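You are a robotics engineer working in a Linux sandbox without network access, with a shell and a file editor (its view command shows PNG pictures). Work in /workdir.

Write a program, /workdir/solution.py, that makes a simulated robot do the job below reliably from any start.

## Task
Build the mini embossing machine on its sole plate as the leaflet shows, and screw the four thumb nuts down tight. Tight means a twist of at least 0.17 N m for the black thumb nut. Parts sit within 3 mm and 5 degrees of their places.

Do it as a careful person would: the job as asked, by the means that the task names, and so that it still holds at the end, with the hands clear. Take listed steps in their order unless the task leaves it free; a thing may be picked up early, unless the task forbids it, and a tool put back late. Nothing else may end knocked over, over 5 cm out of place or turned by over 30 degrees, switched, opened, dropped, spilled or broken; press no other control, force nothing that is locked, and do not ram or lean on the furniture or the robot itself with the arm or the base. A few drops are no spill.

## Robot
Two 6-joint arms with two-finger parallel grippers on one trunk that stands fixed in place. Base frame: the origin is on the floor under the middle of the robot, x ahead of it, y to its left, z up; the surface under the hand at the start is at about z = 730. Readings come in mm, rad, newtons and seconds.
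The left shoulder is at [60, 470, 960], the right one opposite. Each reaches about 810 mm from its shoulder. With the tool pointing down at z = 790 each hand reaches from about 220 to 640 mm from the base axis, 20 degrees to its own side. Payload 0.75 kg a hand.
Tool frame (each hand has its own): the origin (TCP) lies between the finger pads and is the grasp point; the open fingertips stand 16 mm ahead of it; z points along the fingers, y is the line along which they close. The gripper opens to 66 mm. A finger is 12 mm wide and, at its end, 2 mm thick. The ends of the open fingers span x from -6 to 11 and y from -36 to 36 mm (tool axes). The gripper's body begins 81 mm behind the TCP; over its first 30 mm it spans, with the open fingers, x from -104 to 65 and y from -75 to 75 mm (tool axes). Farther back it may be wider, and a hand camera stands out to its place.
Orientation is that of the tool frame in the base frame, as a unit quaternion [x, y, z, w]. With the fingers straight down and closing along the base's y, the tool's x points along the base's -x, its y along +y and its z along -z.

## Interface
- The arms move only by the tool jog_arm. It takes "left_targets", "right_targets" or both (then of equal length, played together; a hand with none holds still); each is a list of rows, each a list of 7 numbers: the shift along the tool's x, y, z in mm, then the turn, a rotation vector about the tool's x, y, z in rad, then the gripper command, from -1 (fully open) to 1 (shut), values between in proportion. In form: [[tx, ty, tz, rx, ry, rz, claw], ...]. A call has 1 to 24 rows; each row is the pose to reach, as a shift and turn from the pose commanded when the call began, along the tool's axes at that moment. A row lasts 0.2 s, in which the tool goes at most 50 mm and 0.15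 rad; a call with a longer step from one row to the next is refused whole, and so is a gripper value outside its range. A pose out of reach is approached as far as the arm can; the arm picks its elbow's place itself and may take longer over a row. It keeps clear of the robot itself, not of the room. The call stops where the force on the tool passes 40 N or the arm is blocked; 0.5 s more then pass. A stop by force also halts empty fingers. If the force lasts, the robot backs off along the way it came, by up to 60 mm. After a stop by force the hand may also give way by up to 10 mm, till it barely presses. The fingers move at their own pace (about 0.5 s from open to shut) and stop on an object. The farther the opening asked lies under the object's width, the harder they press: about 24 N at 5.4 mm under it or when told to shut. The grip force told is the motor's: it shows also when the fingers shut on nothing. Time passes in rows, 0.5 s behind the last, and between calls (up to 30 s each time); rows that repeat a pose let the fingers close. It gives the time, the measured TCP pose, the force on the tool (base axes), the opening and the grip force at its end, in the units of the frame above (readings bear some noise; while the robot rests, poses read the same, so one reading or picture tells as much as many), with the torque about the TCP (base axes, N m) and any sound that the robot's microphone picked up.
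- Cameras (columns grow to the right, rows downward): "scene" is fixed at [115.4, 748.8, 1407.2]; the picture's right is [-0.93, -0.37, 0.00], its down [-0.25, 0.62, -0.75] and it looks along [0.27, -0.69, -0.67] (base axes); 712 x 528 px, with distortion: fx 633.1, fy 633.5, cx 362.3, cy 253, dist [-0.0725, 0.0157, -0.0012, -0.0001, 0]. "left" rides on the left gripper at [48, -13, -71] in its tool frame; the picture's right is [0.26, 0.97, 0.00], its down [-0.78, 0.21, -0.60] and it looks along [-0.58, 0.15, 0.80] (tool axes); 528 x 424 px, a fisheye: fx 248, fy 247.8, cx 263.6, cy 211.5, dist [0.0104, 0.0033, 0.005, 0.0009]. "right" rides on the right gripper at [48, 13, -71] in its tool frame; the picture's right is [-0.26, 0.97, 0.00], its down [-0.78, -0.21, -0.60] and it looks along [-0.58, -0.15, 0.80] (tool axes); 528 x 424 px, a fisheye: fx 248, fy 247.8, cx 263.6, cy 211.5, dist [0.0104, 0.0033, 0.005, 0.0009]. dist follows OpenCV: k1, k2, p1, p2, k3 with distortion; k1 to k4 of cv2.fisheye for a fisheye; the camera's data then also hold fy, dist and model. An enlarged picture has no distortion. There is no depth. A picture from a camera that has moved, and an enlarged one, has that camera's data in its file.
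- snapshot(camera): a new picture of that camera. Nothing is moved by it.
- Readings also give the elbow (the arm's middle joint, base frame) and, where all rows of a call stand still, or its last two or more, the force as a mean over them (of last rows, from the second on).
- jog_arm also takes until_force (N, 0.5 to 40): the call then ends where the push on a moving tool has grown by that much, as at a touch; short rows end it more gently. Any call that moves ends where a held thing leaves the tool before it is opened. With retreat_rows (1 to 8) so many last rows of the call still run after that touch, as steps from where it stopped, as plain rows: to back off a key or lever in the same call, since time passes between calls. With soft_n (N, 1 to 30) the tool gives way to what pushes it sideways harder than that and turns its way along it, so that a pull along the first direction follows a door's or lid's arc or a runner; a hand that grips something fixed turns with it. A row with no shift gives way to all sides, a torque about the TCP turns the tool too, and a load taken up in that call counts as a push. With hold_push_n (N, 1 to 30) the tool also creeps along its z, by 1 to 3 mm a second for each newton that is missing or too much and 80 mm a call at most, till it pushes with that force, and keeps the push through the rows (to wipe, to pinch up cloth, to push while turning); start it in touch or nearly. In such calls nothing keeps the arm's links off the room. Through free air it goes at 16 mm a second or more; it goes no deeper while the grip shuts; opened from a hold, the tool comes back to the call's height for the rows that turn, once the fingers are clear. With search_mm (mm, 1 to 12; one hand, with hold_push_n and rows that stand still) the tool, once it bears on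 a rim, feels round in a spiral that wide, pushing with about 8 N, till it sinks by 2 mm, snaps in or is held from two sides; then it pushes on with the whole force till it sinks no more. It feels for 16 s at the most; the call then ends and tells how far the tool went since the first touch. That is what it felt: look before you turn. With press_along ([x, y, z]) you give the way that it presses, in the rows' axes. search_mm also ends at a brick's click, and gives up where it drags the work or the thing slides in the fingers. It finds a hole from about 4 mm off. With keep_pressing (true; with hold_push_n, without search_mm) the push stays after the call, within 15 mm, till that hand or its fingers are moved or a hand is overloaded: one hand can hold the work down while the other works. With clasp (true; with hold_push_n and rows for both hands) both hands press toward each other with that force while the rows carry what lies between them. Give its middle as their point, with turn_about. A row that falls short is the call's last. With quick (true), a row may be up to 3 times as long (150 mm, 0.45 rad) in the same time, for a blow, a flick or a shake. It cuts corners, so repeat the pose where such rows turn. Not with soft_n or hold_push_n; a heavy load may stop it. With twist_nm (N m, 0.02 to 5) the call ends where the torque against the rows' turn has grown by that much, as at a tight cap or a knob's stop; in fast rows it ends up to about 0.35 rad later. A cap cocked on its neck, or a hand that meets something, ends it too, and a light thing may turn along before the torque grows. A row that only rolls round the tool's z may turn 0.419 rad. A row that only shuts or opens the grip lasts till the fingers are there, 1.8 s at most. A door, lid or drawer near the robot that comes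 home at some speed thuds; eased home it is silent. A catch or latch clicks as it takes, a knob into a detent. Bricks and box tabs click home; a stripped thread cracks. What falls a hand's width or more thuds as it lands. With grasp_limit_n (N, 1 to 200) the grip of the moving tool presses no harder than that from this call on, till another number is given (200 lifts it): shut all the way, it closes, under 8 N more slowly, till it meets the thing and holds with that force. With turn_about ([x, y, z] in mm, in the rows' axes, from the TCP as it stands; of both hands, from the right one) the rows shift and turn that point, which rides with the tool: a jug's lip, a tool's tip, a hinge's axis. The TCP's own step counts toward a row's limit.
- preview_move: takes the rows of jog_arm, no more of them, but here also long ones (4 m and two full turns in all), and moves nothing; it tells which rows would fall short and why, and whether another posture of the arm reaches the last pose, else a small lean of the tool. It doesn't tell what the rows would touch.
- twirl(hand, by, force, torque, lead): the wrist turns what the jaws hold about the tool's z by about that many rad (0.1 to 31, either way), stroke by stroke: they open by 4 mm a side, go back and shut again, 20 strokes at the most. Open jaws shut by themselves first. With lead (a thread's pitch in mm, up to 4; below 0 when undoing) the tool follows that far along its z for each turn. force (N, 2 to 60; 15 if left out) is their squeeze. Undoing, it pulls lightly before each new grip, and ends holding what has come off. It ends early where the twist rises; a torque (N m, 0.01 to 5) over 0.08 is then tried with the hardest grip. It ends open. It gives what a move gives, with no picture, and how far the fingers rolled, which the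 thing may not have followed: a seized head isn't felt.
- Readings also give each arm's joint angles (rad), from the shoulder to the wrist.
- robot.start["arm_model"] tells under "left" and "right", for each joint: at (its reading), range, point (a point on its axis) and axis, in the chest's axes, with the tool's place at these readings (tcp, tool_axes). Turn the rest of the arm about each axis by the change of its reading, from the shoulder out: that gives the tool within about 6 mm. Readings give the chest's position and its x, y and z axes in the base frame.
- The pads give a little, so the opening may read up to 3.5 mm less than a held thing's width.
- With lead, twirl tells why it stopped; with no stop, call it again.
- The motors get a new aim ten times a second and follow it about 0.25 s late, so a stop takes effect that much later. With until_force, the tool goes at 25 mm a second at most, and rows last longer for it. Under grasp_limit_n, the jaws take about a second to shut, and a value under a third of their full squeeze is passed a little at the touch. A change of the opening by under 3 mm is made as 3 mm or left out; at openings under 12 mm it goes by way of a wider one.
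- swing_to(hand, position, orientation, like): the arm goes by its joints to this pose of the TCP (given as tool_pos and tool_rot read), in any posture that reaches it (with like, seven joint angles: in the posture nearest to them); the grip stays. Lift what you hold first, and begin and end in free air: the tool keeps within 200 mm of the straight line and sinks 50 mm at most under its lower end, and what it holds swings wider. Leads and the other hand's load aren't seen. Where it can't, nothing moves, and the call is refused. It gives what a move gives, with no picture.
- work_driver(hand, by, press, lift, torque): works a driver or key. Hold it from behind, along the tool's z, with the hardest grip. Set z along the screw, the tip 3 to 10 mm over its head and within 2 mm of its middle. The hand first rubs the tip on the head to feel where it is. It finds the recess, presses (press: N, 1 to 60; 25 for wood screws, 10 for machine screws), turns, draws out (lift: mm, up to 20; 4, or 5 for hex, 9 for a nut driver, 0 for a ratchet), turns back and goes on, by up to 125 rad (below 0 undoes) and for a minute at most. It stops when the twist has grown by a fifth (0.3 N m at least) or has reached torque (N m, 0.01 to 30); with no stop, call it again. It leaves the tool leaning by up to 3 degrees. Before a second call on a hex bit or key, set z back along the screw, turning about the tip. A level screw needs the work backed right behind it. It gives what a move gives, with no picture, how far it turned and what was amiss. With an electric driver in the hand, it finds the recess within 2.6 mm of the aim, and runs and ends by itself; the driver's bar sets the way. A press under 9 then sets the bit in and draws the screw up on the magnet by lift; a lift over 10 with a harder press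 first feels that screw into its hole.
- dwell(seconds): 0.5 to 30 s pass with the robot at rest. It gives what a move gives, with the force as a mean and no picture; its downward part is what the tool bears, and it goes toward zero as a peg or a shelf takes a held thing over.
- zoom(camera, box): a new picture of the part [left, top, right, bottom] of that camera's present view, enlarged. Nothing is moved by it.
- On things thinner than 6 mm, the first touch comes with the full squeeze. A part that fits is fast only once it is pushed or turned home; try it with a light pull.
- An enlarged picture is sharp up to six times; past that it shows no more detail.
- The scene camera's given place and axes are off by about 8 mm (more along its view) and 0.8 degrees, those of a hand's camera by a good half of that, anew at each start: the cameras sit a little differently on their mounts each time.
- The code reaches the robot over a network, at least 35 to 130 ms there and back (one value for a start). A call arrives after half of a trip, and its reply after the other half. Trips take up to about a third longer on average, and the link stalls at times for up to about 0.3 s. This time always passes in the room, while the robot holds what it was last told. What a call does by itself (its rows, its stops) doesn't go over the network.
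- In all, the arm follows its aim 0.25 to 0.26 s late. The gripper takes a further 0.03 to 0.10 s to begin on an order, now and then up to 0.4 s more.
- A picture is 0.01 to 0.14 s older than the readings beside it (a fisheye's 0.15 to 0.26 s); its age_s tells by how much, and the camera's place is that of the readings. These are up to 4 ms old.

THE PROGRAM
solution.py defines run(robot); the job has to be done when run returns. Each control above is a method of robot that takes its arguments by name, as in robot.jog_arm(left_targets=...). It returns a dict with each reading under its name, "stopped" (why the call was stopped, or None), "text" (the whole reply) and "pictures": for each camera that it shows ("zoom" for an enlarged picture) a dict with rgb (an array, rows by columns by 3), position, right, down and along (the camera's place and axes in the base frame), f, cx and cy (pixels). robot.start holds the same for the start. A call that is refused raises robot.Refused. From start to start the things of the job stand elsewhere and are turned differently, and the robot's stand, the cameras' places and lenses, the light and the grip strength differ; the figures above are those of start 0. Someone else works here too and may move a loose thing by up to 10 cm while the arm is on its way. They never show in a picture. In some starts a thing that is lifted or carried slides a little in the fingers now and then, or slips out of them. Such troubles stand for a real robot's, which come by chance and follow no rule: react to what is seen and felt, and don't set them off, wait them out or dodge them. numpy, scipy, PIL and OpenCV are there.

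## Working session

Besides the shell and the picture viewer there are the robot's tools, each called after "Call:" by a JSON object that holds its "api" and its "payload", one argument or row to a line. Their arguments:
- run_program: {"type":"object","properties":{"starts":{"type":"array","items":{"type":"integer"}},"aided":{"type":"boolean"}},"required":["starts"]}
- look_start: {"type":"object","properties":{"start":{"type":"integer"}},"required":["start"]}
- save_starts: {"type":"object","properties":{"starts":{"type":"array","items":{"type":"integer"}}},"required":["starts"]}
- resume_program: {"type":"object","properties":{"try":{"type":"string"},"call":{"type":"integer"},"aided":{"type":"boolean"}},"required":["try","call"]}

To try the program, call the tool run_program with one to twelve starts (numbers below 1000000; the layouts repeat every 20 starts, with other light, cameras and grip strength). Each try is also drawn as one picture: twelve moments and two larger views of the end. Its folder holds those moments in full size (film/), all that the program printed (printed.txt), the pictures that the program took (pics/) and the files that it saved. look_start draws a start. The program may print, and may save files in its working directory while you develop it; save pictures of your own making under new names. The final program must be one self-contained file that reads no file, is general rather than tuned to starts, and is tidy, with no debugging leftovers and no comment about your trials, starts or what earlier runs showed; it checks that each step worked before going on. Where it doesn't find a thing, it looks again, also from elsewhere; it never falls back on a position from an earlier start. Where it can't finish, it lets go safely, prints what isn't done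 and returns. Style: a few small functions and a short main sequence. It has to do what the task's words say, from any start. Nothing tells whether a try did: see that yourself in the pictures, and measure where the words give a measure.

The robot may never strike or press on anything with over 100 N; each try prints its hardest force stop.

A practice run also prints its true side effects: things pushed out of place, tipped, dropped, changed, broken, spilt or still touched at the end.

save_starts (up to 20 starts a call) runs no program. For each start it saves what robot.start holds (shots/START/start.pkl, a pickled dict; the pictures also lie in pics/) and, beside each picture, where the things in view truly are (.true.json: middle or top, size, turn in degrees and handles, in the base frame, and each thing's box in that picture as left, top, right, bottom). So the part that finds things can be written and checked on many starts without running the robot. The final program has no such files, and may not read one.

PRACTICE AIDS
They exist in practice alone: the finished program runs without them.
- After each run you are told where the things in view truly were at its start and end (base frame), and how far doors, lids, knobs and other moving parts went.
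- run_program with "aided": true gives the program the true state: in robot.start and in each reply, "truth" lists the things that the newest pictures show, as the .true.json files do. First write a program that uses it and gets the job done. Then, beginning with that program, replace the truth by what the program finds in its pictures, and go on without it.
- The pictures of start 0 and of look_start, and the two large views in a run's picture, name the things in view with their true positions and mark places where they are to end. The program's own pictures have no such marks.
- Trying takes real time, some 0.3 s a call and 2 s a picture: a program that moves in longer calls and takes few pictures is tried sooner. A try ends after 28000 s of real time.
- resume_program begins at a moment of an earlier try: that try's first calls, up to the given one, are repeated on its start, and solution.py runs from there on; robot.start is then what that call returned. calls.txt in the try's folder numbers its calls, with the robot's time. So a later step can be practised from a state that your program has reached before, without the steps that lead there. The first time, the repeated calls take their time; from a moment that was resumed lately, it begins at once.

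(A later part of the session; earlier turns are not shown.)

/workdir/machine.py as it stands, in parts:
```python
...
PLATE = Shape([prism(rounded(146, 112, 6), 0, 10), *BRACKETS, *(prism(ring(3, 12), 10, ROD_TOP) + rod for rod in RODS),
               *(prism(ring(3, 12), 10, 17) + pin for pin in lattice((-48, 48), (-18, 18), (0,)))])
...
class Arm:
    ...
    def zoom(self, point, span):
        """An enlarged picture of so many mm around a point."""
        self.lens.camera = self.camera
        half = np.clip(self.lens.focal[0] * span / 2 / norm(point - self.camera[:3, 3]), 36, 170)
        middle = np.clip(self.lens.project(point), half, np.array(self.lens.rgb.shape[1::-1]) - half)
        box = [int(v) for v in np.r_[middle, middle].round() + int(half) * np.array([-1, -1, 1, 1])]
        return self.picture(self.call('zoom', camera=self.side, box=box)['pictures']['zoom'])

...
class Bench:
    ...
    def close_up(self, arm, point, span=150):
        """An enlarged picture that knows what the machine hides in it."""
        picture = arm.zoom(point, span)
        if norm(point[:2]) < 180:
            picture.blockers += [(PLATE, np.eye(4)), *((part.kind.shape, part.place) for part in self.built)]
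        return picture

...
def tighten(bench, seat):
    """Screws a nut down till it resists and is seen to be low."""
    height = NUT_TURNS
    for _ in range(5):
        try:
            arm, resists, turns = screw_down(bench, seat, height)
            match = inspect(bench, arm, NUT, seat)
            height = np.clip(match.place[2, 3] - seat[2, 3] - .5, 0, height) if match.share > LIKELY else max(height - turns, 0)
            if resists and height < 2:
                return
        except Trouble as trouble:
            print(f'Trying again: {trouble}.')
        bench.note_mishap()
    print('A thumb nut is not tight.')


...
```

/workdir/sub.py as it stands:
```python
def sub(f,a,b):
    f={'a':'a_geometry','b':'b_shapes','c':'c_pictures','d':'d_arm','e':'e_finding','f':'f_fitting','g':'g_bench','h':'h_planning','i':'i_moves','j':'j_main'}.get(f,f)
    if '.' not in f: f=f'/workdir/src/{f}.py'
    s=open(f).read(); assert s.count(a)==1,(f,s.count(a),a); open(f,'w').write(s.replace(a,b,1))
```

```bash
cd /workdir && sed -n 25,146p src/c_pictures.py; cat solution.py
```

```text
        if self.fisheye is None:
            angle = np.arctan(radius)
        else:
            for _ in range(5):
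                angle = radius / np.polyval(self.fisheye, angle ** 2)
        return np.concatenate([unit(flat) * np.sin(angle), np.cos(angle)], -1)

    def on_level(self, pixels, height):
        """The world points at that height which the pixels show."""
        rays, eye = self.rays(pixels) @ self.camera[:3, :3].T, self.camera[:3, 3]
        return eye + rays * (height - eye[2]) / np.minimum(rays[..., 2:], -1e-3)

    def tones(self):
        """The picture without its thin bright lines."""
        return blur(cv2.morphologyEx(blur(np.sqrt(self.rgb + np.float32(8)), .6), cv2.MORPH_OPEN, np.ones((5, 5))), .6)

    def grey(self):
        """The colour of the mat, from the greyish pixels where it should be."""
        pixels = lattice(*(np.arange(4, size, 8) for size in self.rgb.shape[1::-1]))
        colours = self.rgb[tuple(pixels.astype(int).T[::-1])].astype(float)
        mat = (ground(self.on_level(pixels, 0)) == 0) & (np.ptp(colours, axis=1) < .25 * colours.max(1)) & (colours.max(1) > 75)
        return np.median(colours[mat], axis=0) if mat.sum() > 50 else np.full(3, np.median(colours))

    def shows(self, points):
        """Which points lie in the picture and aren't hidden by the fingers or other known things."""
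        pixels = self.project(points)
        good = ((pixels >= 4) & (pixels < np.array(self.rgb.shape[1::-1]) - 5)).all(-1)
        for shape, place in self.blockers:
            back = inv(place)
            good[good] = ~shape.hides(apply(back, self.camera[:3, 3]), apply(back, points[good]), grow=.7)
        return good


def blur(image, sigma):
    return cv2.GaussianBlur(image, (0, 0), sigma)


def slope(image, dx, dy):
    return cv2.Sobel(image, cv2.CV_32F, dx, dy, ksize=3, scale=(dx + dy) / 8)


def grid_lines(picture):
    """Points on thin bright lines over grey, and the lines' directions there."""
    rgb = picture.rgb.astype(np.float32)
    grey = blur(np.log(rgb.mean(2) + 25), 1.1)
    gx, gy, xx, yy, xy = (slope(grey, *order) for order in ((1, 0), (0, 1), (2, 0), (0, 2), (1, 1)))
    weight = np.clip(np.hypot((xx - yy) / 2, xy) - (xx + yy) / 2, 0, .02) ** 2 / (np.hypot(yy - xx, 2 * xy) + 1e-9)
    angle = np.arctan2(blur(-2 * xy * weight, 2.5), blur((yy - xx) * weight, 2.5)) / 2
    nx, ny = np.cos(angle), np.sin(angle)
    curve = xx * nx * nx + 2 * xy * nx * ny + yy * ny * ny
    offset = -(gx * nx + gy * ny) / np.minimum(curve, -1e-6)
    colour, smooth = blur(rgb, 2), blur(grey, 2.5)
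    good = ((curve < -.003) & (abs(offset) * np.maximum(abs(nx), abs(ny)) < .5) & (colour.mean(2) > 45)
            & (colour[..., 0] < 1.2 * colour[..., 2]) & (colour[..., 0] > .7 * colour[..., 2])
            & (np.hypot(slope(smooth, 1, 0), slope(smooth, 0, 1)) < .015))
    _, labels, stats, _ = cv2.connectedComponentsWithStats(good.astype(np.uint8))
    good &= (stats[:, cv2.CC_STAT_AREA] >= 6)[labels]
    normals = np.c_[nx[good], ny[good]]
    return np.argwhere(good)[:, ::-1] + offset[good][:, None] * normals, normals[:, ::-1] * [1, -1]


def wrap(value, period=GRID):
    return (value + period / 2) % period - period / 2


def rough_camera(camera, rays, planes):
    """Turns the camera till the lines run along x or y, then shifts it till they fall on the grid."""
    turn, each = camera[:3, :3], np.arange(len(rays))
    for scale in (.15, .12, .1, .07, .05, .04, .03, .03):
        normals, sight = planes @ turn.T, rays @ turn.T
        errors = normals[:, :2] / np.sqrt(1 - sight[:, :2] ** 2)
        along = abs(errors).argmin(1)
        weight = 1 / (1 + (errors[each, along] / scale) ** 2) ** 2
        jacobian = np.cross(normals, np.eye(3)[along]) / np.sqrt(1 - sight[each, along, None] ** 2)
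        step = np.linalg.solve(jacobian.T * weight @ jacobian + 2 * np.eye(3), jacobian.T * weight @ errors[each, along])
        turn = pose(turn=-step)[:3, :3] @ turn
    heights, best = camera[2, 3] + np.arange(-35, 35, 1.), (-1, camera)
    for tilt in pose(turn=lattice((-.03, 0, .03), (-.03, 0, .03), (0,)))[:, :3, :3]:
        sight = rays @ (tilt @ turn).T
        waves = np.exp(-2j * np.pi / GRID * np.outer(heights, sight[each, 1 - along] / sight[:, 2]).astype(np.float32))
        sums = waves @ ((weight * sight[:, 2] ** 4)[:, None] * np.eye(2)[1 - along])
        k = abs(sums).sum(1).argmax()
        if abs(sums[k]).sum() > best[0]:
            found = pose([*camera[:2, 3] + wrap(-np.angle(sums[k]) * GRID / 2 / np.pi - camera[:2, 3]), heights[k]])
            found[:3, :3] = tilt @ turn
            best = abs(sums[k]).sum(), found
    return best[1]


def fit_grid(picture, rough):
    """Corrects the picture's camera pose by the mat's grid. Tells how many line points agree."""
    pixels, directions = grid_lines(picture)
    reach = 60 if rough else 3
    spots = picture.on_level(pixels, 0)
    keep = (norm(spots - picture.camera[:3, 3], axis=1) < 2.2 * picture.camera[2, 3]) & (
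        (spots[:, :2] > BOARD[0] + 10 - reach) & (spots[:, :2] < BOARD[1] - 10 + reach)).all(1)
    if keep.sum() < 60:
        return 0
    rays = picture.rays(pixels[keep])
    planes = unit(np.cross(rays, picture.rays(pixels[keep] + directions[keep])))
    camera = rough_camera(picture.camera, rays, planes) if rough else picture.camera
    skew = (planes @ camera[:3, :3].T)[:, :2]
    axis, straight = np.eye(3)[abs(skew).argmax(1)], abs(skew).min(1) < .2
    prior, moved = np.diag(1 / np.repeat((10, .1) if rough else (1, .004), 3) ** 2), np.zeros(6)
    for scale in (5, 4, 3, 2, 1.5, 1.2, .8, .5, .5, .5)[0 if rough else 2:]:
        sight = rays @ camera[:3, :3].T
        length = camera[2, 3] / -sight[:, 2:]
        across = axis - Z * (axis * sight).sum(1, keepdims=True) / sight[:, 2:]
        zoom = picture.focal[0] / (length * norm(across, axis=1, keepdims=True))
        errors = wrap(((camera[:3, 3] + sight * length) * axis).sum(1)) * zoom[:, 0]
        jacobian = np.c_[across, np.cross(sight * length, across)] * zoom
        weight = straight / (1 + (errors / scale) ** 2) ** 2
        step = -np.linalg.solve(jacobian.T * weight @ jacobian + prior, jacobian.T * weight @ errors + prior @ moved)
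        moved += step
        camera = pose(camera[:3, 3] + step[:3], step[3:]) @ pose(-camera[:3, 3]) @ camera
    agree = int((weight > .25).sum())
    if agree < max(60, .45 * straight.sum()):
        return 0
    picture.camera = camera
    return agree
import sys; sys.path.insert(0,'/workdir')
from devrun import *
run=full(seconds=9000)
```

View /workdir/start0/pics/000_scene.png

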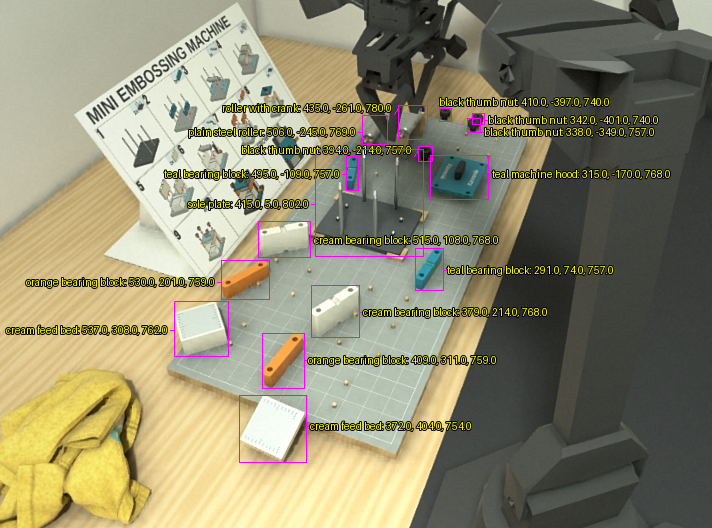

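```bash
cd /workdir && export OPENBLAS_NUM_THREADS=1 && python3 - <<'E'
from sub import sub
sub('g','''        """An enlarged picture that knows what the machine hides in it."""
        picture = arm.zoom(point, span)
        if norm(point[:2]) < 180:
            picture.blockers += [(PLATE, np.eye(4)), *((part.kind.shape, part.place) for part in self.built)]
''','''        """An enlarged picture that knows what the rest of the machine hides in it."""
        picture = arm.zoom(point, span)
        if norm(point[:2]) < 180:
            others = [(part.kind.shape, part.place) for part in self.built if norm(part.middle - point) > 3]
            picture.blockers += [(PLATE, np.eye(4)), *others]
''')
sub('i','if resists and height < 2:','if resists and height < 1.2:')
E
python3 dev.py && timeout 300 python3 mock.py 0 | tail -5
```

```text
0 built 15 moves 16 calls 401 sim 733 cpu 24 {'feed b hand': (2, -1.2), 'thumb  hand': (1, -0.9), 'thumb  limit2': (3, -0.11)}
```

Call:
{"api": "run_program", "payload": {
  "starts": [120,122,124,125,126,130,133,134,138,139]
}}

```text
start 120: the program ran to its end; ended at 1711 s after 860 calls; force stops 0; side effects: none; picture: runs/030_start120/film.png
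truly, at the start (base frame, mm): teal bearing block middle [291.0, 74.0, 757.0], turned -5.0 degrees; teal bearing block middle [495.0, -109.0, 757.0], turned 16.0 degrees; cream bearing block middle [515.0, 108.0, 768.0], turned -50.0 degrees; cream bearing block middle [379.0, 214.0, 768.0], turned 155.0 degrees; orange bearing block middle [530.0, 201.0, 759.0], turned -26.0 degrees; orange bearing block middle [409.0, 311.0, 759.0], turned -7.0 degrees; plain steel roller middle [506.0, -245.0, 769.0], turned -90.0 degrees; roller with crank middle [435.0, -261.0, 780.0], turned -90.0 degrees; cream feed bed middle [537.0, 308.0, 762.0], turned -135.0 degrees; cream feed bed middle [372.0, 404.0, 754.0], turned 86.0 degrees; teal machine hood middle [315.0, -170.0, 768.0], turned -90.0 degrees; black thumb nut middle [342.0, -401.0, 740.0], turned 149.0 degrees; black thumb nut middle [410.0, -397.0, 740.0], turned 100.0 degrees; black thumb nut middle [394.0, -214.0, 757.0], turned -91.0 degrees; black thumb nut middle [338.0, -349.0, 757.0], turned 78.0 degrees; sole plate middle [415.0, 5.0, 802.0], turned -90.0 degrees
truly, at the end (base frame, mm): teal bearing block middle [415.0, 51.0, 767.0], turned 90.0 degrees; teal bearing block middle [415.0, -41.0, 767.0], turned -90.0 degrees; cream bearing block middle [415.0, -41.0, 798.0], turned -90.0 degrees; cream bearing block middle [415.0, 52.0, 798.0], turned 90.0 degrees; orange bearing block middle [415.0, -41.0, 831.0], turned -90.0 degrees; orange bearing block middle [415.0, 51.0, 831.0], turned -90.0 degrees; plain steel roller middle [415.0, 4.0, 776.0], turned -90.0 degrees; roller with crank middle [415.0, -12.0, 802.0], turned -90.0 degrees; cream feed bed middle [456.0, 4.0, 772.0], turned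 -90.0 degrees; cream feed bed middle [374.0, 5.0, 772.0], turned 89.0 degrees; teal machine hood middle [415.0, 5.0, 855.0], turned 90.0 degrees; black thumb nut middle [443.0, -41.0, 859.0], turned -58.0 degrees; black thumb nut middle [443.0, 51.0, 859.0], turned 67.0 degrees; black thumb nut middle [387.0, 51.0, 859.0], turned -26.0 degrees; black thumb nut middle [387.0, -41.0, 859.0], turned -167.0 degrees; yellow t-shirt middle [585.0, 516.0, 758.0], its own corners (two of the hem, then the upper outer ends) [[648.0, 498.0, 732.0], [619.0, 585.0, 732.0], [589.0, 612.0, 731.0], [629.0, 434.0, 731.0]], the middle of its top edge [485.0, 537.0, 732.0], 21% lying open
sim 1711
real 3611 cpu 110

start 122: the program ran to its end; ended at 1776 s after 933 calls; force stops 1, the hardest at 40 N; side effects: none; picture: runs/030_start122/film.png
truly, at the start (base frame, mm): teal bearing block middle [388.0, 131.0, 757.0], turned -18.0 degrees; teal bearing block middle [560.0, -80.0, 757.0], turned -91.0 degrees; cream bearing block middle [639.0, 50.0, 768.0], turned -167.0 degrees; cream bearing block middle [399.0, 308.0, 768.0], turned 61.0 degrees; orange bearing block middle [605.0, 365.0, 759.0], turned 96.0 degrees; orange bearing block middle [678.0, 248.0, 737.0], turned -1.0 degrees; plain steel roller middle [606.0, -245.0, 769.0], turned -90.0 degrees; roller with crank middle [535.0, -261.0, 780.0], turned -90.0 degrees; cream feed bed middle [526.0, 285.0, 762.0], turned -87.0 degrees; cream feed bed middle [499.0, 373.0, 762.0], turned 16.0 degrees; teal machine hood middle [415.0, -170.0, 768.0], turned -90.0 degrees; black thumb nut middle [615.0, -333.0, 757.0], turned 158.0 degrees; black thumb nut middle [498.0, -341.0, 757.0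], turned 176.0 degrees; black thumb nut middle [550.0, -364.0, 757.0], turned -74.0 degrees; sole plate middle [515.0, 5.0, 802.0], turned -90.0 degrees; embossing machine board middle [490.0, 5.0, 764.0], turned -90.0 degrees
truly, at the end (base frame, mm): teal bearing block middle [514.0, 51.0, 767.0], turned -90.0 degrees; teal bearing block middle [514.0, -40.0, 767.0], turned -90.0 degrees; cream bearing block middle [514.0, -41.0, 798.0], turned -90.0 degrees; cream bearing block middle [514.0, 52.0, 798.0], turned -90.0 degrees; orange bearing block middle [514.0, 52.0, 831.0], turned 90.0 degrees; orange bearing block middle [514.0, -41.0, 831.0], turned -90.0 degrees; plain steel roller middle [513.0, 6.0, 776.0], turned 90.0 degrees; roller with crank middle [515.0, -11.0, 802.0], turned -90.0 degrees; cream feed bed middle [555.0, 5.0, 772.0], turned -90.0 degrees; cream feed bed middle [473.0, 5.0, 772.0], turned 90.0 degrees; teal machine hood middle [514.0, 5.0, 855.0], turned -90.0 degrees; black thumb nut middle [487.0, -41.0, 859.0], turned -176.0 degrees; black thumb nut middle [486.0, 51.0, 859.0], turned -129.0 degrees; black thumb nut middle [543.0, -41.0, 859.0], turned 71.0 degrees; black thumb nut middle [542.0, 51.0, 859.0], turned 28.0 degrees; yellow t-shirt middle [685.0, 516.0, 758.0], its own corners (two of the hem, then the upper outer ends) [[748.0, 498.0, 732.0], [719.0, 585.0, 732.0], [689.0, 612.0, 731.0], [729.0, 434.0, 731.0]], the middle of its top edge [585.0, 537.0, 732.0], 21% lying open
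sim 1776
real 4268 cpu 149

start 124: the program ran to its end; ended at 2537 s after 1330 calls; force stops 0; side effects: none; picture: runs/030_start124/film.png
truly, at the start (base frame, mm): teal bearing block middle [384.0, -71.0, 757.0], turned 147.0 degrees; teal bearing block middle [604.0, -196.0, 757.0], turned 43.0 degrees; cream bearing block middle [585.0, 40.0, 768.0], turned -90.0 degrees; cream bearing block middle [386.0, 213.0, 768.0], turned 26.0 degrees; orange bearing block middle [397.0, 121.0, 759.0], turned -51.0 degrees; orange bearing block middle [484.0, 303.0, 752.0], turned 21.0 degrees; plain steel roller middle [606.0, -345.0, 769.0], turned -90.0 degrees; roller with crank middle [535.0, -361.0, 780.0], turned -90.0 degrees; cream feed bed middle [588.0, 270.0, 762.0], turned -173.0 degrees; cream feed bed middle [464.0, 204.0, 762.0], turned -79.0 degrees; teal machine hood middle [415.0, -270.0, 768.0], turned -90.0 degrees; black thumb nut middle [577.0, -544.0, 740.0], turned 134.0 degrees; black thumb nut middle [457.0, -403.0, 757.0], turned 107.0 degrees; black thumb nut middle [378.0, -442.0, 757.0], turned -170.0 degrees; black thumb nut middle [463.0, -502.0, 740.0], turned -50.0 degrees; sole plate middle [515.0, -95.0, 802.0], turned -90.0 degrees
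truly, at the end (base frame, mm): teal bearing block middle [514.0, -50.0, 767.0], turned 90.0 degrees; teal bearing block middle [515.0, -142.0, 767.0], turned -90.0 degrees; cream bearing block middle [515.0, -142.0, 798.0], turned 90.0 degrees; cream bearing block middle [514.0, -49.0, 798.0], turned 90.0 degrees; orange bearing block middle [515.0, -142.0, 831.0], turned -90.0 degrees; orange bearing block middle [515.0, -49.0, 831.0], turned -90.0 degrees; plain steel roller middle [514.0, -96.0, 776.0], turned -90.0 degrees; roller with crank middle [514.0, -112.0, 802.0], turned -90.0 degrees; cream feed bed middle [474.0, -96.0, 772.0], turned 90.0 degrees; cream feed bed middle [556.0, -95.0, 772.0], turned -90.0 degrees; teal machine hood middle [515.0, -95.0, 855.0], turned 90.0 degrees; black thumb nut middle [543.0, -141.0, 859.0], turned -38.0 degrees; black thumb nut middle [487.0, -49.0, 859.0], turned 27.0 degrees; black thumb nut middle [487.0, -141.0, 859.0], turned 78.0 degrees; black thumb nut middle [543.0, -49.0, 859.0], turned -116.0 degrees; yellow t-shirt middle [685.0, 416.0, 758.0], its own corners (two of the hem, then the upper outer ends) [[748.0, 398.0, 732.0], [719.0, 485.0, 732.0], [689.0, 512.0, 731.0], [729.0, 334.0, 731.0]], the middle of its top edge [585.0, 437.0, 732.0], 21% lying open
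sim 2537
real 4405 cpu 279

start 125: the program ran to its end; ended at 1939 s after 1014 calls; force stops 0; side effects: none; picture: runs/030_start125/film.png
truly, at the start (base frame, mm): teal bearing block middle [319.0, 152.0, 757.0], turned -131.0 degrees; teal bearing block middle [630.0, -267.0, 737.0], turned 179.0 degrees; cream bearing block middle [548.0, 101.0, 768.0], turned -100.0 degrees; cream bearing block middle [367.0, 403.0, 751.0], turned 120.0 degrees; orange bearing block middle [326.0, 291.0, 759.0], turned 150.0 degrees; orange bearing block middle [435.0, 368.0, 759.0], turned -7.0 degrees; plain steel roller middle [556.0, -245.0, 769.0], turned -90.0 degrees; roller with crank middle [485.0, -261.0, 780.0], turned -90.0 degrees; cream feed bed middle [503.0, 359.0, 762.0], turned -104.0 degrees; cream feed bed middle [433.0, 271.0, 762.0], turned 147.0 degrees; teal machine hood middle [365.0, -170.0, 768.0], turned -90.0 degrees; black thumb nut middle [432.0, -423.0, 740.0], turned 52.0 degrees; black thumb nut middle [310.0, -401.0, 740.0], turned 104.0 degrees; black thumb nut middle [563.0, -329.0, 757.0], turned -54.0 degrees; black thumb nut middle [436.0, -318.0, 757.0], turned -156.0 degrees; sole plate middle [465.0, 5.0, 802.0], turned -90.0 degrees
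truly, at the end (base frame, mm): teal bearing block middle [465.0, 52.0, 767.0], turned 90.0 degrees; teal bearing block middle [465.0, -40.0, 767.0], turned 89.0 degrees; cream bearing block middle [465.0, -40.0, 798.0], turned -90.0 degrees; cream bearing block middle [465.0, 52.0, 798.0], turned -90.0 degrees; orange bearing block middle [465.0, -40.0, 831.0], turned -90.0 degrees; orange bearing block middle [465.0, 52.0, 831.0], turned -90.0 degrees; plain steel roller middle [465.0, 6.0, 776.0], turned 90.0 degrees; roller with crank middle [465.0, -10.0, 802.0], turned -90.0 degrees; cream feed bed middle [424.0, 5.0, 772.0], turned 90.0 degrees; cream feed bed middle [506.0, 6.0, 772.0], turned -89.0 degrees; teal machine hood middle [465.0, 5.0, 855.0], turned 90.0 degrees; black thumb nut middle [437.0, 51.0, 859.0], turned 125.0 degrees; black thumb nut middle [493.0, -41.0, 859.0], turned 14.0 degrees; black thumb nut middle [493.0, 51.0, 859.0], turned -97.0 degrees; black thumb nut middle [437.0, -41.0, 859.0], turned 132.0 degrees; yellow t-shirt middle [635.0, 516.0, 758.0], its own corners (two of the hem, then the upper outer ends) [[698.0, 498.0, 732.0], [669.0, 585.0, 732.0], [639.0, 612.0, 731.0], [679.0, 434.0, 731.0]], the middle of its top edge [535.0, 537.0, 732.0], 21% lying open
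sim 1939
real 4062 cpu 139

start 126: the program ran to its end; ended at 1890 s after 1018 calls; force stops 1, the hardest at 40 N; side effects: none; picture: runs/030_start126/film.png
truly, at the start (base frame, mm): teal bearing block middle [344.0, 58.0, 757.0], turned -54.0 degrees; teal bearing block middle [624.0, -298.0, 740.0], turned 167.0 degrees; cream bearing block middle [591.0, 134.0, 768.0], turned -11.0 degrees; cream bearing block middle [332.0, 234.0, 768.0], turned 106.0 degrees; orange bearing block middle [452.0, 254.0, 759.0], turned 178.0 degrees; orange bearing block middle [380.0, 195.0, 759.0], turned -90.0 degrees; plain steel roller middle [556.0, -245.0, 769.0], turned -90.0 degrees; roller with crank middle [485.0, -261.0, 780.0], turned -90.0 degrees; cream feed bed middle [467.0, 405.0, 749.0], turned -165.0 degrees; cream feed bed middle [328.0, 393.0, 757.0], turned 110.0 degrees; teal machine hood middle [365.0, -170.0, 768.0], turned -90.0 degrees; black thumb nut middle [322.0, -396.0, 740.0], turned -170.0 degrees; black thumb nut middle [539.0, -357.0, 757.0], turned -170.0 degrees; black thumb nut middle [401.0, -412.0, 740.0], turned -91.0 degrees; black thumb nut middle [344.0, -293.0, 757.0], turned 135.0 degrees; sole plate middle [465.0, 5.0, 802.0], turned -90.0 degrees
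truly, at the end (base frame, mm): teal bearing block middle [465.0, 52.0, 767.0], turned -90.0 degrees; teal bearing block middle [465.0, -41.0, 767.0], turned 90.0 degrees; cream bearing block middle [466.0, 51.0, 798.0], turned 90.0 degrees; cream bearing block middle [465.0, -40.0, 798.0], turned -89.0 degrees; orange bearing block middle [466.0, 51.0, 831.0], turned 90.0 degrees; orange bearing block middle [465.0, -40.0, 831.0], turned 90.0 degrees; plain steel roller middle [465.0, 6.0, 776.0], turned 90.0 degrees; roller with crank middle [466.0, -10.0, 802.0], turned -90.0 degrees; cream feed bed middle [424.0, 5.0, 772.0], turned 90.0 degrees; cream feed bed middle [506.0, 6.0, 772.0], turned -90.0 degrees; teal machine hood middle [466.0, 5.0, 855.0], turned 89.0 degrees; black thumb nut middle [494.0, -41.0, 859.0], turned -74.0 degrees; black thumb nut middle [438.0, -41.0, 859.0], turned -85.0 degrees; black thumb nut middle [493.0, 51.0, 859.0], turned 146.0 degrees; black thumb nut middle [437.0, 51.0, 859.0], turned -123.0 degrees; yellow t-shirt middle [635.0, 516.0, 758.0], its own corners (two of the hem, then the upper outer ends) [[698.0, 498.0, 732.0], [669.0, 585.0, 732.0], [639.0, 612.0, 731.0], [679.0, 434.0, 731.0]], the middle of its top edge [535.0, 537.0, 732.0], 21% lying open
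sim 1890
real 3870 cpu 134

start 130: the program ran to its end; ended at 843 s after 539 calls; force stops 0; side effects: none; picture: runs/030_start130/film.png
truly, at the start (base frame, mm): teal bearing block middle [366.0, 287.0, 757.0], turned 107.0 degrees; teal bearing block middle [576.0, -117.0, 757.0], turned -90.0 degrees; cream bearing block middle [620.0, -2.0, 768.0], turned 159.0 degrees; cream bearing block middle [404.0, 398.0, 751.0], turned -98.0 degrees; orange bearing block middle [585.0, 195.0, 759.0], turned -90.0 degrees; orange bearing block middle [381.0, 227.0, 759.0], turned -129.0 degrees; plain steel roller middle [606.0, -245.0, 769.0], turned -90.0 degrees; roller with crank middle [535.0, -261.0, 780.0], turned -90.0 degrees; cream feed bed middle [634.0, 285.0, 762.0], turned 13.0 degrees; cream feed bed middle [481.0, 323.0, 762.0], turned 160.0 degrees; teal machine hood middle [415.0, -170.0, 768.0], turned -90.0 degrees; black thumb nut middle [485.0, -211.0, 757.0], turned 49.0 degrees; black thumb nut middle [546.0, -382.0, 740.0], turned -46.0 degrees; black thumb nut middle [483.0, -335.0, 757.0], turned 149.0 degrees; black thumb nut middle [597.0, -338.0, 757.0], turned -146.0 degrees; sole plate middle [515.0, 5.0, 802.0], turned -90.0 degrees
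truly, at the end (base frame, mm): teal bearing block middle [514.0, 52.0, 767.0], turned -90.0 degrees; teal bearing block middle [514.0, -40.0, 767.0], turned -90.0 degrees; cream bearing block middle [514.0, -41.0, 798.0], turned 90.0 degrees; cream bearing block middle [514.0, 52.0, 798.0], turned 90.0 degrees; orange bearing block middle [585.0, 195.0, 759.0], turned -90.0 degrees; orange bearing block middle [381.0, 227.0, 759.0], turned -129.0 degrees; plain steel roller middle [514.0, 6.0, 776.0], turned 90.0 degrees; roller with crank middle [522.0, -10.0, 807.0], turned -85.0 degrees; cream feed bed middle [556.0, 5.0, 772.0], turned -89.0 degrees; cream feed bed middle [474.0, 5.0, 772.0], turned 90.0 degrees; teal machine hood middle [415.0, -170.0, 768.0], turned -90.0 degrees; black thumb nut middle [485.0, -211.0, 757.0], turned 49.0 degrees; black thumb nut middle [546.0, -382.0, 740.0], turned -46.0 degrees; black thumb nut middle [483.0, -335.0, 757.0], turned 150.0 degrees; black thumb nut middle [597.0, -338.0, 757.0], turned -146.0 degrees; yellow t-shirt middle [685.0, 516.0, 758.0], its own corners (two of the hem, then the upper outer ends) [[748.0, 498.0, 732.0], [719.0, 585.0, 732.0], [689.0, 612.0, 731.0], [729.0, 434.0, 731.0]], the middle of its top edge [585.0, 537.0, 732.0], 21% lying open
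Stopped: the roller with crank could not be built in. Not built in: hood, orange bearing block, thumb nut, roller with crank.
sim 844
real 1133 cpu 103

start 133: the program ran to its end; ended at 1983 s after 1065 calls; force stops 0; side effects: none; picture: runs/030_start133/film.png
truly, at the start (base frame, mm): teal bearing block middle [349.0, 84.0, 757.0], turned 9.0 degrees; teal bearing block middle [624.0, 25.0, 757.0], turned -156.0 degrees; cream bearing block middle [542.0, 129.0, 768.0], turned 167.0 degrees; cream bearing block middle [666.0, 353.0, 763.0], turned -107.0 degrees; orange bearing block middle [612.0, 283.0, 759.0], turned -30.0 degrees; orange bearing block middle [465.0, 229.0, 759.0], turned -128.0 degrees; plain steel roller middle [606.0, -245.0, 769.0], turned -90.0 degrees; roller with crank middle [535.0, -261.0, 780.0], turned -90.0 degrees; cream feed bed middle [489.0, 350.0, 762.0], turned -19.0 degrees; cream feed bed middle [381.0, 395.0, 755.0], turned 78.0 degrees; teal machine hood middle [415.0, -170.0, 768.0], turned -90.0 degrees; black thumb nut middle [473.0, -249.0, 757.0], turned -5.0 degrees; black thumb nut middle [383.0, -392.0, 740.0], turned -34.0 degrees; black thumb nut middle [449.0, -410.0, 740.0], turned -65.0 degrees; black thumb nut middle [487.0, -291.0, 757.0], turned -108.0 degrees; embossing machine board middle [490.0, 5.0, 764.0], turned -90.0 degrees
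truly, at the end (base frame, mm): teal bearing block middle [515.0, 52.0, 767.0], turned 90.0 degrees; teal bearing block middle [515.0, -41.0, 767.0], turned -90.0 degrees; cream bearing block middle [515.0, -40.0, 798.0], turned -90.0 degrees; cream bearing block middle [515.0, 52.0, 798.0], turned -90.0 degrees; orange bearing block middle [515.0, 52.0, 831.0], turned -90.0 degrees; orange bearing block middle [515.0, -40.0, 831.0], turned -90.0 degrees; plain steel roller middle [515.0, 7.0, 776.0], turned 90.0 degrees; roller with crank middle [515.0, -10.0, 802.0], turned -90.0 degrees; cream feed bed middle [555.0, 6.0, 772.0], turned -90.0 degrees; cream feed bed middle [473.0, 6.0, 772.0], turned 90.0 degrees; teal machine hood middle [515.0, 5.0, 855.0], turned -90.0 degrees; black thumb nut middle [487.0, 51.0, 859.0], turned 52.0 degrees; black thumb nut middle [543.0, 51.0, 859.0], turned 157.0 degrees; black thumb nut middle [543.0, -41.0, 859.0], turned 34.0 degrees; black thumb nut middle [487.0, -41.0, 859.0], turned -28.0 degrees; yellow t-shirt middle [685.0, 516.0, 758.0], its own corners (two of the hem, then the upper outer ends) [[748.0, 498.0, 732.0], [719.0, 585.0, 732.0], [689.0, 612.0, 731.0], [729.0, 434.0, 731.0]], the middle of its top edge [585.0, 537.0, 732.0], 21% lying open
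sim 1983
real 4317 cpu 154

start 134: the program ran to its end; ended at 2049 s after 1093 calls; force stops 1, the hardest at 40 N; side effects: none; picture: runs/030_start134/film.png
truly, at the start (base frame, mm): teal bearing block middle [448.0, 106.0, 757.0], turned -95.0 degrees; teal bearing block middle [597.0, -88.0, 757.0], turned 65.0 degrees; cream bearing block middle [629.0, 154.0, 768.0], turned 9.0 degrees; cream bearing block middle [430.0, 250.0, 768.0], turned -90.0 degrees; orange bearing block middle [378.0, 407.0, 742.0], turned -92.0 degrees; orange bearing block middle [544.0, 230.0, 759.0], turned 74.0 degrees; plain steel roller middle [606.0, -245.0, 769.0], turned -90.0 degrees; roller with crank middle [535.0, -261.0, 780.0], turned -90.0 degrees; cream feed bed middle [571.0, 354.0, 762.0], turned 160.0 degrees; cream feed bed middle [475.0, 357.0, 762.0], turned -54.0 degrees; teal machine hood middle [415.0, -170.0, 768.0], turned -90.0 degrees; black thumb nut middle [482.0, -277.0, 757.0], turned -123.0 degrees; black thumb nut middle [419.0, -347.0, 757.0], turned 88.0 degrees; black thumb nut middle [635.0, -330.0, 757.0], turned 58.0 degrees; black thumb nut middle [386.0, -388.0, 740.0], turned 119.0 degrees; embossing machine board middle [490.0, 5.0, 764.0], turned -90.0 degrees
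truly, at the end (base frame, mm): teal bearing block middle [514.0, 51.0, 767.0], turned -90.0 degrees; teal bearing block middle [515.0, -41.0, 767.0], turned 90.0 degrees; cream bearing block middle [515.0, -41.0, 798.0], turned 90.0 degrees; cream bearing block middle [514.0, 52.0, 798.0], turned 90.0 degrees; orange bearing block middle [514.0, 51.0, 831.0], turned 91.0 degrees; orange bearing block middle [515.0, -41.0, 831.0], turned 91.0 degrees; plain steel roller middle [515.0, 5.0, 776.0], turned 91.0 degrees; roller with crank middle [515.0, -11.0, 802.0], turned -89.0 degrees; cream feed bed middle [555.0, 5.0, 772.0], turned -90.0 degrees; cream feed bed middle [473.0, 5.0, 772.0], turned 90.0 degrees; teal machine hood middle [515.0, 5.0, 855.0], turned 90.0 degrees; black thumb nut middle [487.0, 51.0, 859.0], turned -45.0 degrees; black thumb nut middle [543.0, 51.0, 859.0], turned -22.0 degrees; black thumb nut middle [487.0, -41.0, 859.0], turned 64.0 degrees; black thumb nut middle [543.0, -41.0, 859.0], turned 64.0 degrees; yellow t-shirt middle [685.0, 516.0, 758.0], its own corners (two of the hem, then the upper outer ends) [[748.0, 498.0, 732.0], [719.0, 585.0, 732.0], [689.0, 612.0, 731.0], [729.0, 434.0, 731.0]], the middle of its top edge [585.0, 537.0, 732.0], 21% lying open
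sim 2048
real 4763 cpu 128

start 138: the program ran to its end; ended at 2038 s after 1074 calls; force stops 1, the hardest at 40 N; side effects: none; picture: runs/030_start138/film.png
truly, at the start (base frame, mm): teal bearing block middle [371.0, -98.0, 757.0], turned 99.0 degrees; teal bearing block middle [612.0, -151.0, 757.0], turned 34.0 degrees; cream bearing block middle [571.0, 58.0, 768.0], turned 109.0 degrees; cream bearing block middle [531.0, 323.0, 768.0], turned -128.0 degrees; orange bearing block middle [608.0, 163.0, 759.0], turned 50.0 degrees; orange bearing block middle [433.0, 163.0, 759.0], turned 83.0 degrees; plain steel roller middle [606.0, -295.0, 769.0], turned -90.0 degrees; roller with crank middle [535.0, -311.0, 780.0], turned -90.0 degrees; cream feed bed middle [553.0, 242.0, 762.0], turned -169.0 degrees; cream feed bed middle [395.0, 294.0, 762.0], turned -94.0 degrees; teal machine hood middle [415.0, -220.0, 768.0], turned -90.0 degrees; black thumb nut middle [547.0, -440.0, 740.0], turned 55.0 degrees; black thumb nut middle [480.0, -440.0, 740.0], turned 170.0 degrees; black thumb nut middle [420.0, -443.0, 740.0], turned -56.0 degrees; black thumb nut middle [358.0, -452.0, 740.0], turned 129.0 degrees; sole plate middle [515.0, -45.0, 802.0], turned -90.0 degrees
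truly, at the end (base frame, mm): teal bearing block middle [514.0, 1.0, 767.0], turned 90.0 degrees; teal bearing block middle [515.0, -91.0, 767.0], turned -90.0 degrees; cream bearing block middle [515.0, -91.0, 798.0], turned -90.0 degrees; cream bearing block middle [514.0, 1.0, 798.0], turned -90.0 degrees; orange bearing block middle [515.0, 1.0, 831.0], turned 90.0 degrees; orange bearing block middle [516.0, -91.0, 831.0], turned -90.0 degrees; plain steel roller middle [515.0, -44.0, 776.0], turned 90.0 degrees; roller with crank middle [515.0, -61.0, 802.0], turned -90.0 degrees; cream feed bed middle [555.0, -44.0, 772.0], turned -90.0 degrees; cream feed bed middle [473.0, -44.0, 772.0], turned 90.0 degrees; teal machine hood middle [516.0, -45.0, 855.0], turned 90.0 degrees; black thumb nut middle [487.0, 1.0, 859.0], turned 18.0 degrees; black thumb nut middle [543.0, 1.0, 859.0], turned -101.0 degrees; black thumb nut middle [487.0, -91.0, 859.0], turned -90.0 degrees; black thumb nut middle [543.0, -91.0, 859.0], turned -124.0 degrees; yellow t-shirt middle [685.0, 466.0, 758.0], its own corners (two of the hem, then the upper outer ends) [[748.0, 448.0, 732.0], [719.0, 535.0, 732.0], [689.0, 562.0, 731.0], [729.0, 384.0, 731.0]], the middle of its top edge [585.0, 487.0, 732.0], 21% lying open
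sim 2038
real 3875 cpu 170

start 139: the program ran to its end; ended at 2189 s after 1146 calls; force stops 2, the hardest at 40 N; side effects: none; picture: runs/030_start139/film.png
truly, at the start (base frame, mm): teal bearing block middle [370.0, -18.0, 757.0], turned -171.0 degrees; teal bearing block middle [589.0, -97.0, 757.0], turned 139.0 degrees; cream bearing block middle [585.0, 140.0, 768.0], turned -90.0 degrees; cream bearing block middle [445.0, 283.0, 768.0], turned -41.0 degrees; orange bearing block middle [392.0, 367.0, 759.0], turned 161.0 degrees; orange bearing block middle [516.0, 201.0, 759.0], turned -19.0 degrees; plain steel roller middle [606.0, -245.0, 769.0], turned -90.0 degrees; roller with crank middle [535.0, -261.0, 780.0], turned -90.0 degrees; cream feed bed middle [517.0, 393.0, 757.0], turned 137.0 degrees; cream feed bed middle [672.0, 311.0, 755.0], turned -60.0 degrees; teal machine hood middle [415.0, -170.0, 768.0], turned -90.0 degrees; black thumb nut middle [485.0, -225.0, 757.0], turned -179.0 degrees; black thumb nut middle [513.0, -385.0, 740.0], turned 151.0 degrees; black thumb nut middle [359.0, -303.0, 757.0], turned 12.0 degrees; black thumb nut middle [390.0, -352.0, 757.0], turned -102.0 degrees; sole plate middle [515.0, 5.0, 802.0], turned -90.0 degrees
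truly, at the end (base frame, mm): teal bearing block middle [514.0, 51.0, 767.0], turned -90.0 degrees; teal bearing block middle [515.0, -41.0, 767.0], turned 90.0 degrees; cream bearing block middle [515.0, -42.0, 798.0], turned -90.0 degrees; cream bearing block middle [514.0, 51.0, 798.0], turned 90.0 degrees; orange bearing block middle [514.0, 51.0, 831.0], turned -90.0 degrees; orange bearing block middle [515.0, -41.0, 831.0], turned 90.0 degrees; plain steel roller middle [514.0, 6.0, 776.0], turned 90.0 degrees; roller with crank middle [514.0, -11.0, 802.0], turned -90.0 degrees; cream feed bed middle [474.0, 5.0, 772.0], turned 91.0 degrees; cream feed bed middle [556.0, 5.0, 772.0], turned -89.0 degrees; teal machine hood middle [515.0, 5.0, 855.0], turned -90.0 degrees; black thumb nut middle [487.0, 51.0, 859.0], turned -128.0 degrees; black thumb nut middle [543.0, -41.0, 859.0], turned 64.0 degrees; black thumb nut middle [487.0, -41.0, 859.0], turned -101.0 degrees; black thumb nut middle [543.0, 51.0, 859.0], turned -19.0 degrees; yellow t-shirt middle [685.0, 516.0, 758.0], its own corners (two of the hem, then the upper outer ends) [[748.0, 498.0, 732.0], [719.0, 585.0, 732.0], [689.0, 612.0, 731.0], [729.0, 434.0, 731.0]], the middle of its top edge [585.0, 537.0, 732.0], 21% lying open
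sim 2188
real 4776 cpu 127
```

```bash
cd /workdir; for s in 120 122 124 125 126 130 133 134 138 139; do echo "== $s"; grep -h 'SAY\|SURVEY\|THREAD False' runs/030_start$s/log.txt | cut -c1-200; done
```

```text
== 120
[97 t=118] SURVEY 15 []
[196 t=267] SAY Trying again: the feed bed is not where it was seen.
== 122
[122 t=129] SURVEY 15 []
[431 t=586] SAY Trying again: the fingers missed the orange bearing block.
[741 t=1264] SAY Trying again: the thumb nut is not where it was seen.
== 124
[165 t=229] SURVEY 15 []
[280 t=412] SAY Trying again: the left arm was stopped on its way.
[420 t=642] SAY Trying again: the feed bed is not where it was seen.
[533 t=820] SAY Trying again: the feed bed is not where it was seen.
[597 t=929] SAY Trying again: the feed bed is not where it was seen.
[798 t=1255] SAY Trying again: what the right hand holds does not come up.
== 125
[128 t=134] SURVEY 15 []
[585 t=833] SAY Trying again: the thumb nut does not sit in its place.
== 126
[141 t=147] SURVEY 15 ['orange 0.95 d4 tilt 0/0', 'teal b 0.94 d4 tilt 3/0', 'cream  0.92 d7 tilt 180/0']
[281 t=341] SAY Trying again: the feed bed is not where it was seen.
[334 t=422] SAY Trying again: the cream bearing block is not where it was seen.
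[692 t=1046]  THREAD False [ 34.2 -46.2 118.3]
== 130
[116 t=130] SURVEY 15 []
[386 t=527] SAY Trying again: the roller with crank does not sit in its place.
[538 t=841] SAY Stopped: the roller with crank could not be built in. Not built in: hood, orange bearing block, thumb nut, roller with crank.
== 133
[229 t=262] SURVEY 15 []
[233 t=270] SAY Trying again: the teal bearing block is not where it was seen.
== 134
[159 t=185] SURVEY 15 ['cream  0.89 d6 tilt 180/0']
[173 t=207] SAY Trying again: the fingers missed the teal bearing block.
[483 t=653] SAY Trying again: the roller with crank is not held in a way that gets it to its seat.
== 138
[114 t=123] SURVEY 15 ['cream  0.82 d9 tilt 179/0']
[154 t=187] SAY Trying again: the teal bearing block is not where it was seen.
[286 t=396] SAY Trying again: the feed bed is not where it was seen.
[367 t=542] SAY Trying again: the cream bearing block is not where it was seen.
[724 t=1198]  THREAD False [ 29.1  46.3 112.8]
[737 t=1217] SAY Trying again: what the right hand holds does not come up.
== 139
[195 t=212] SURVEY 15 []
[570 t=759] SAY Trying again: the fingers missed the thumb nut.
```

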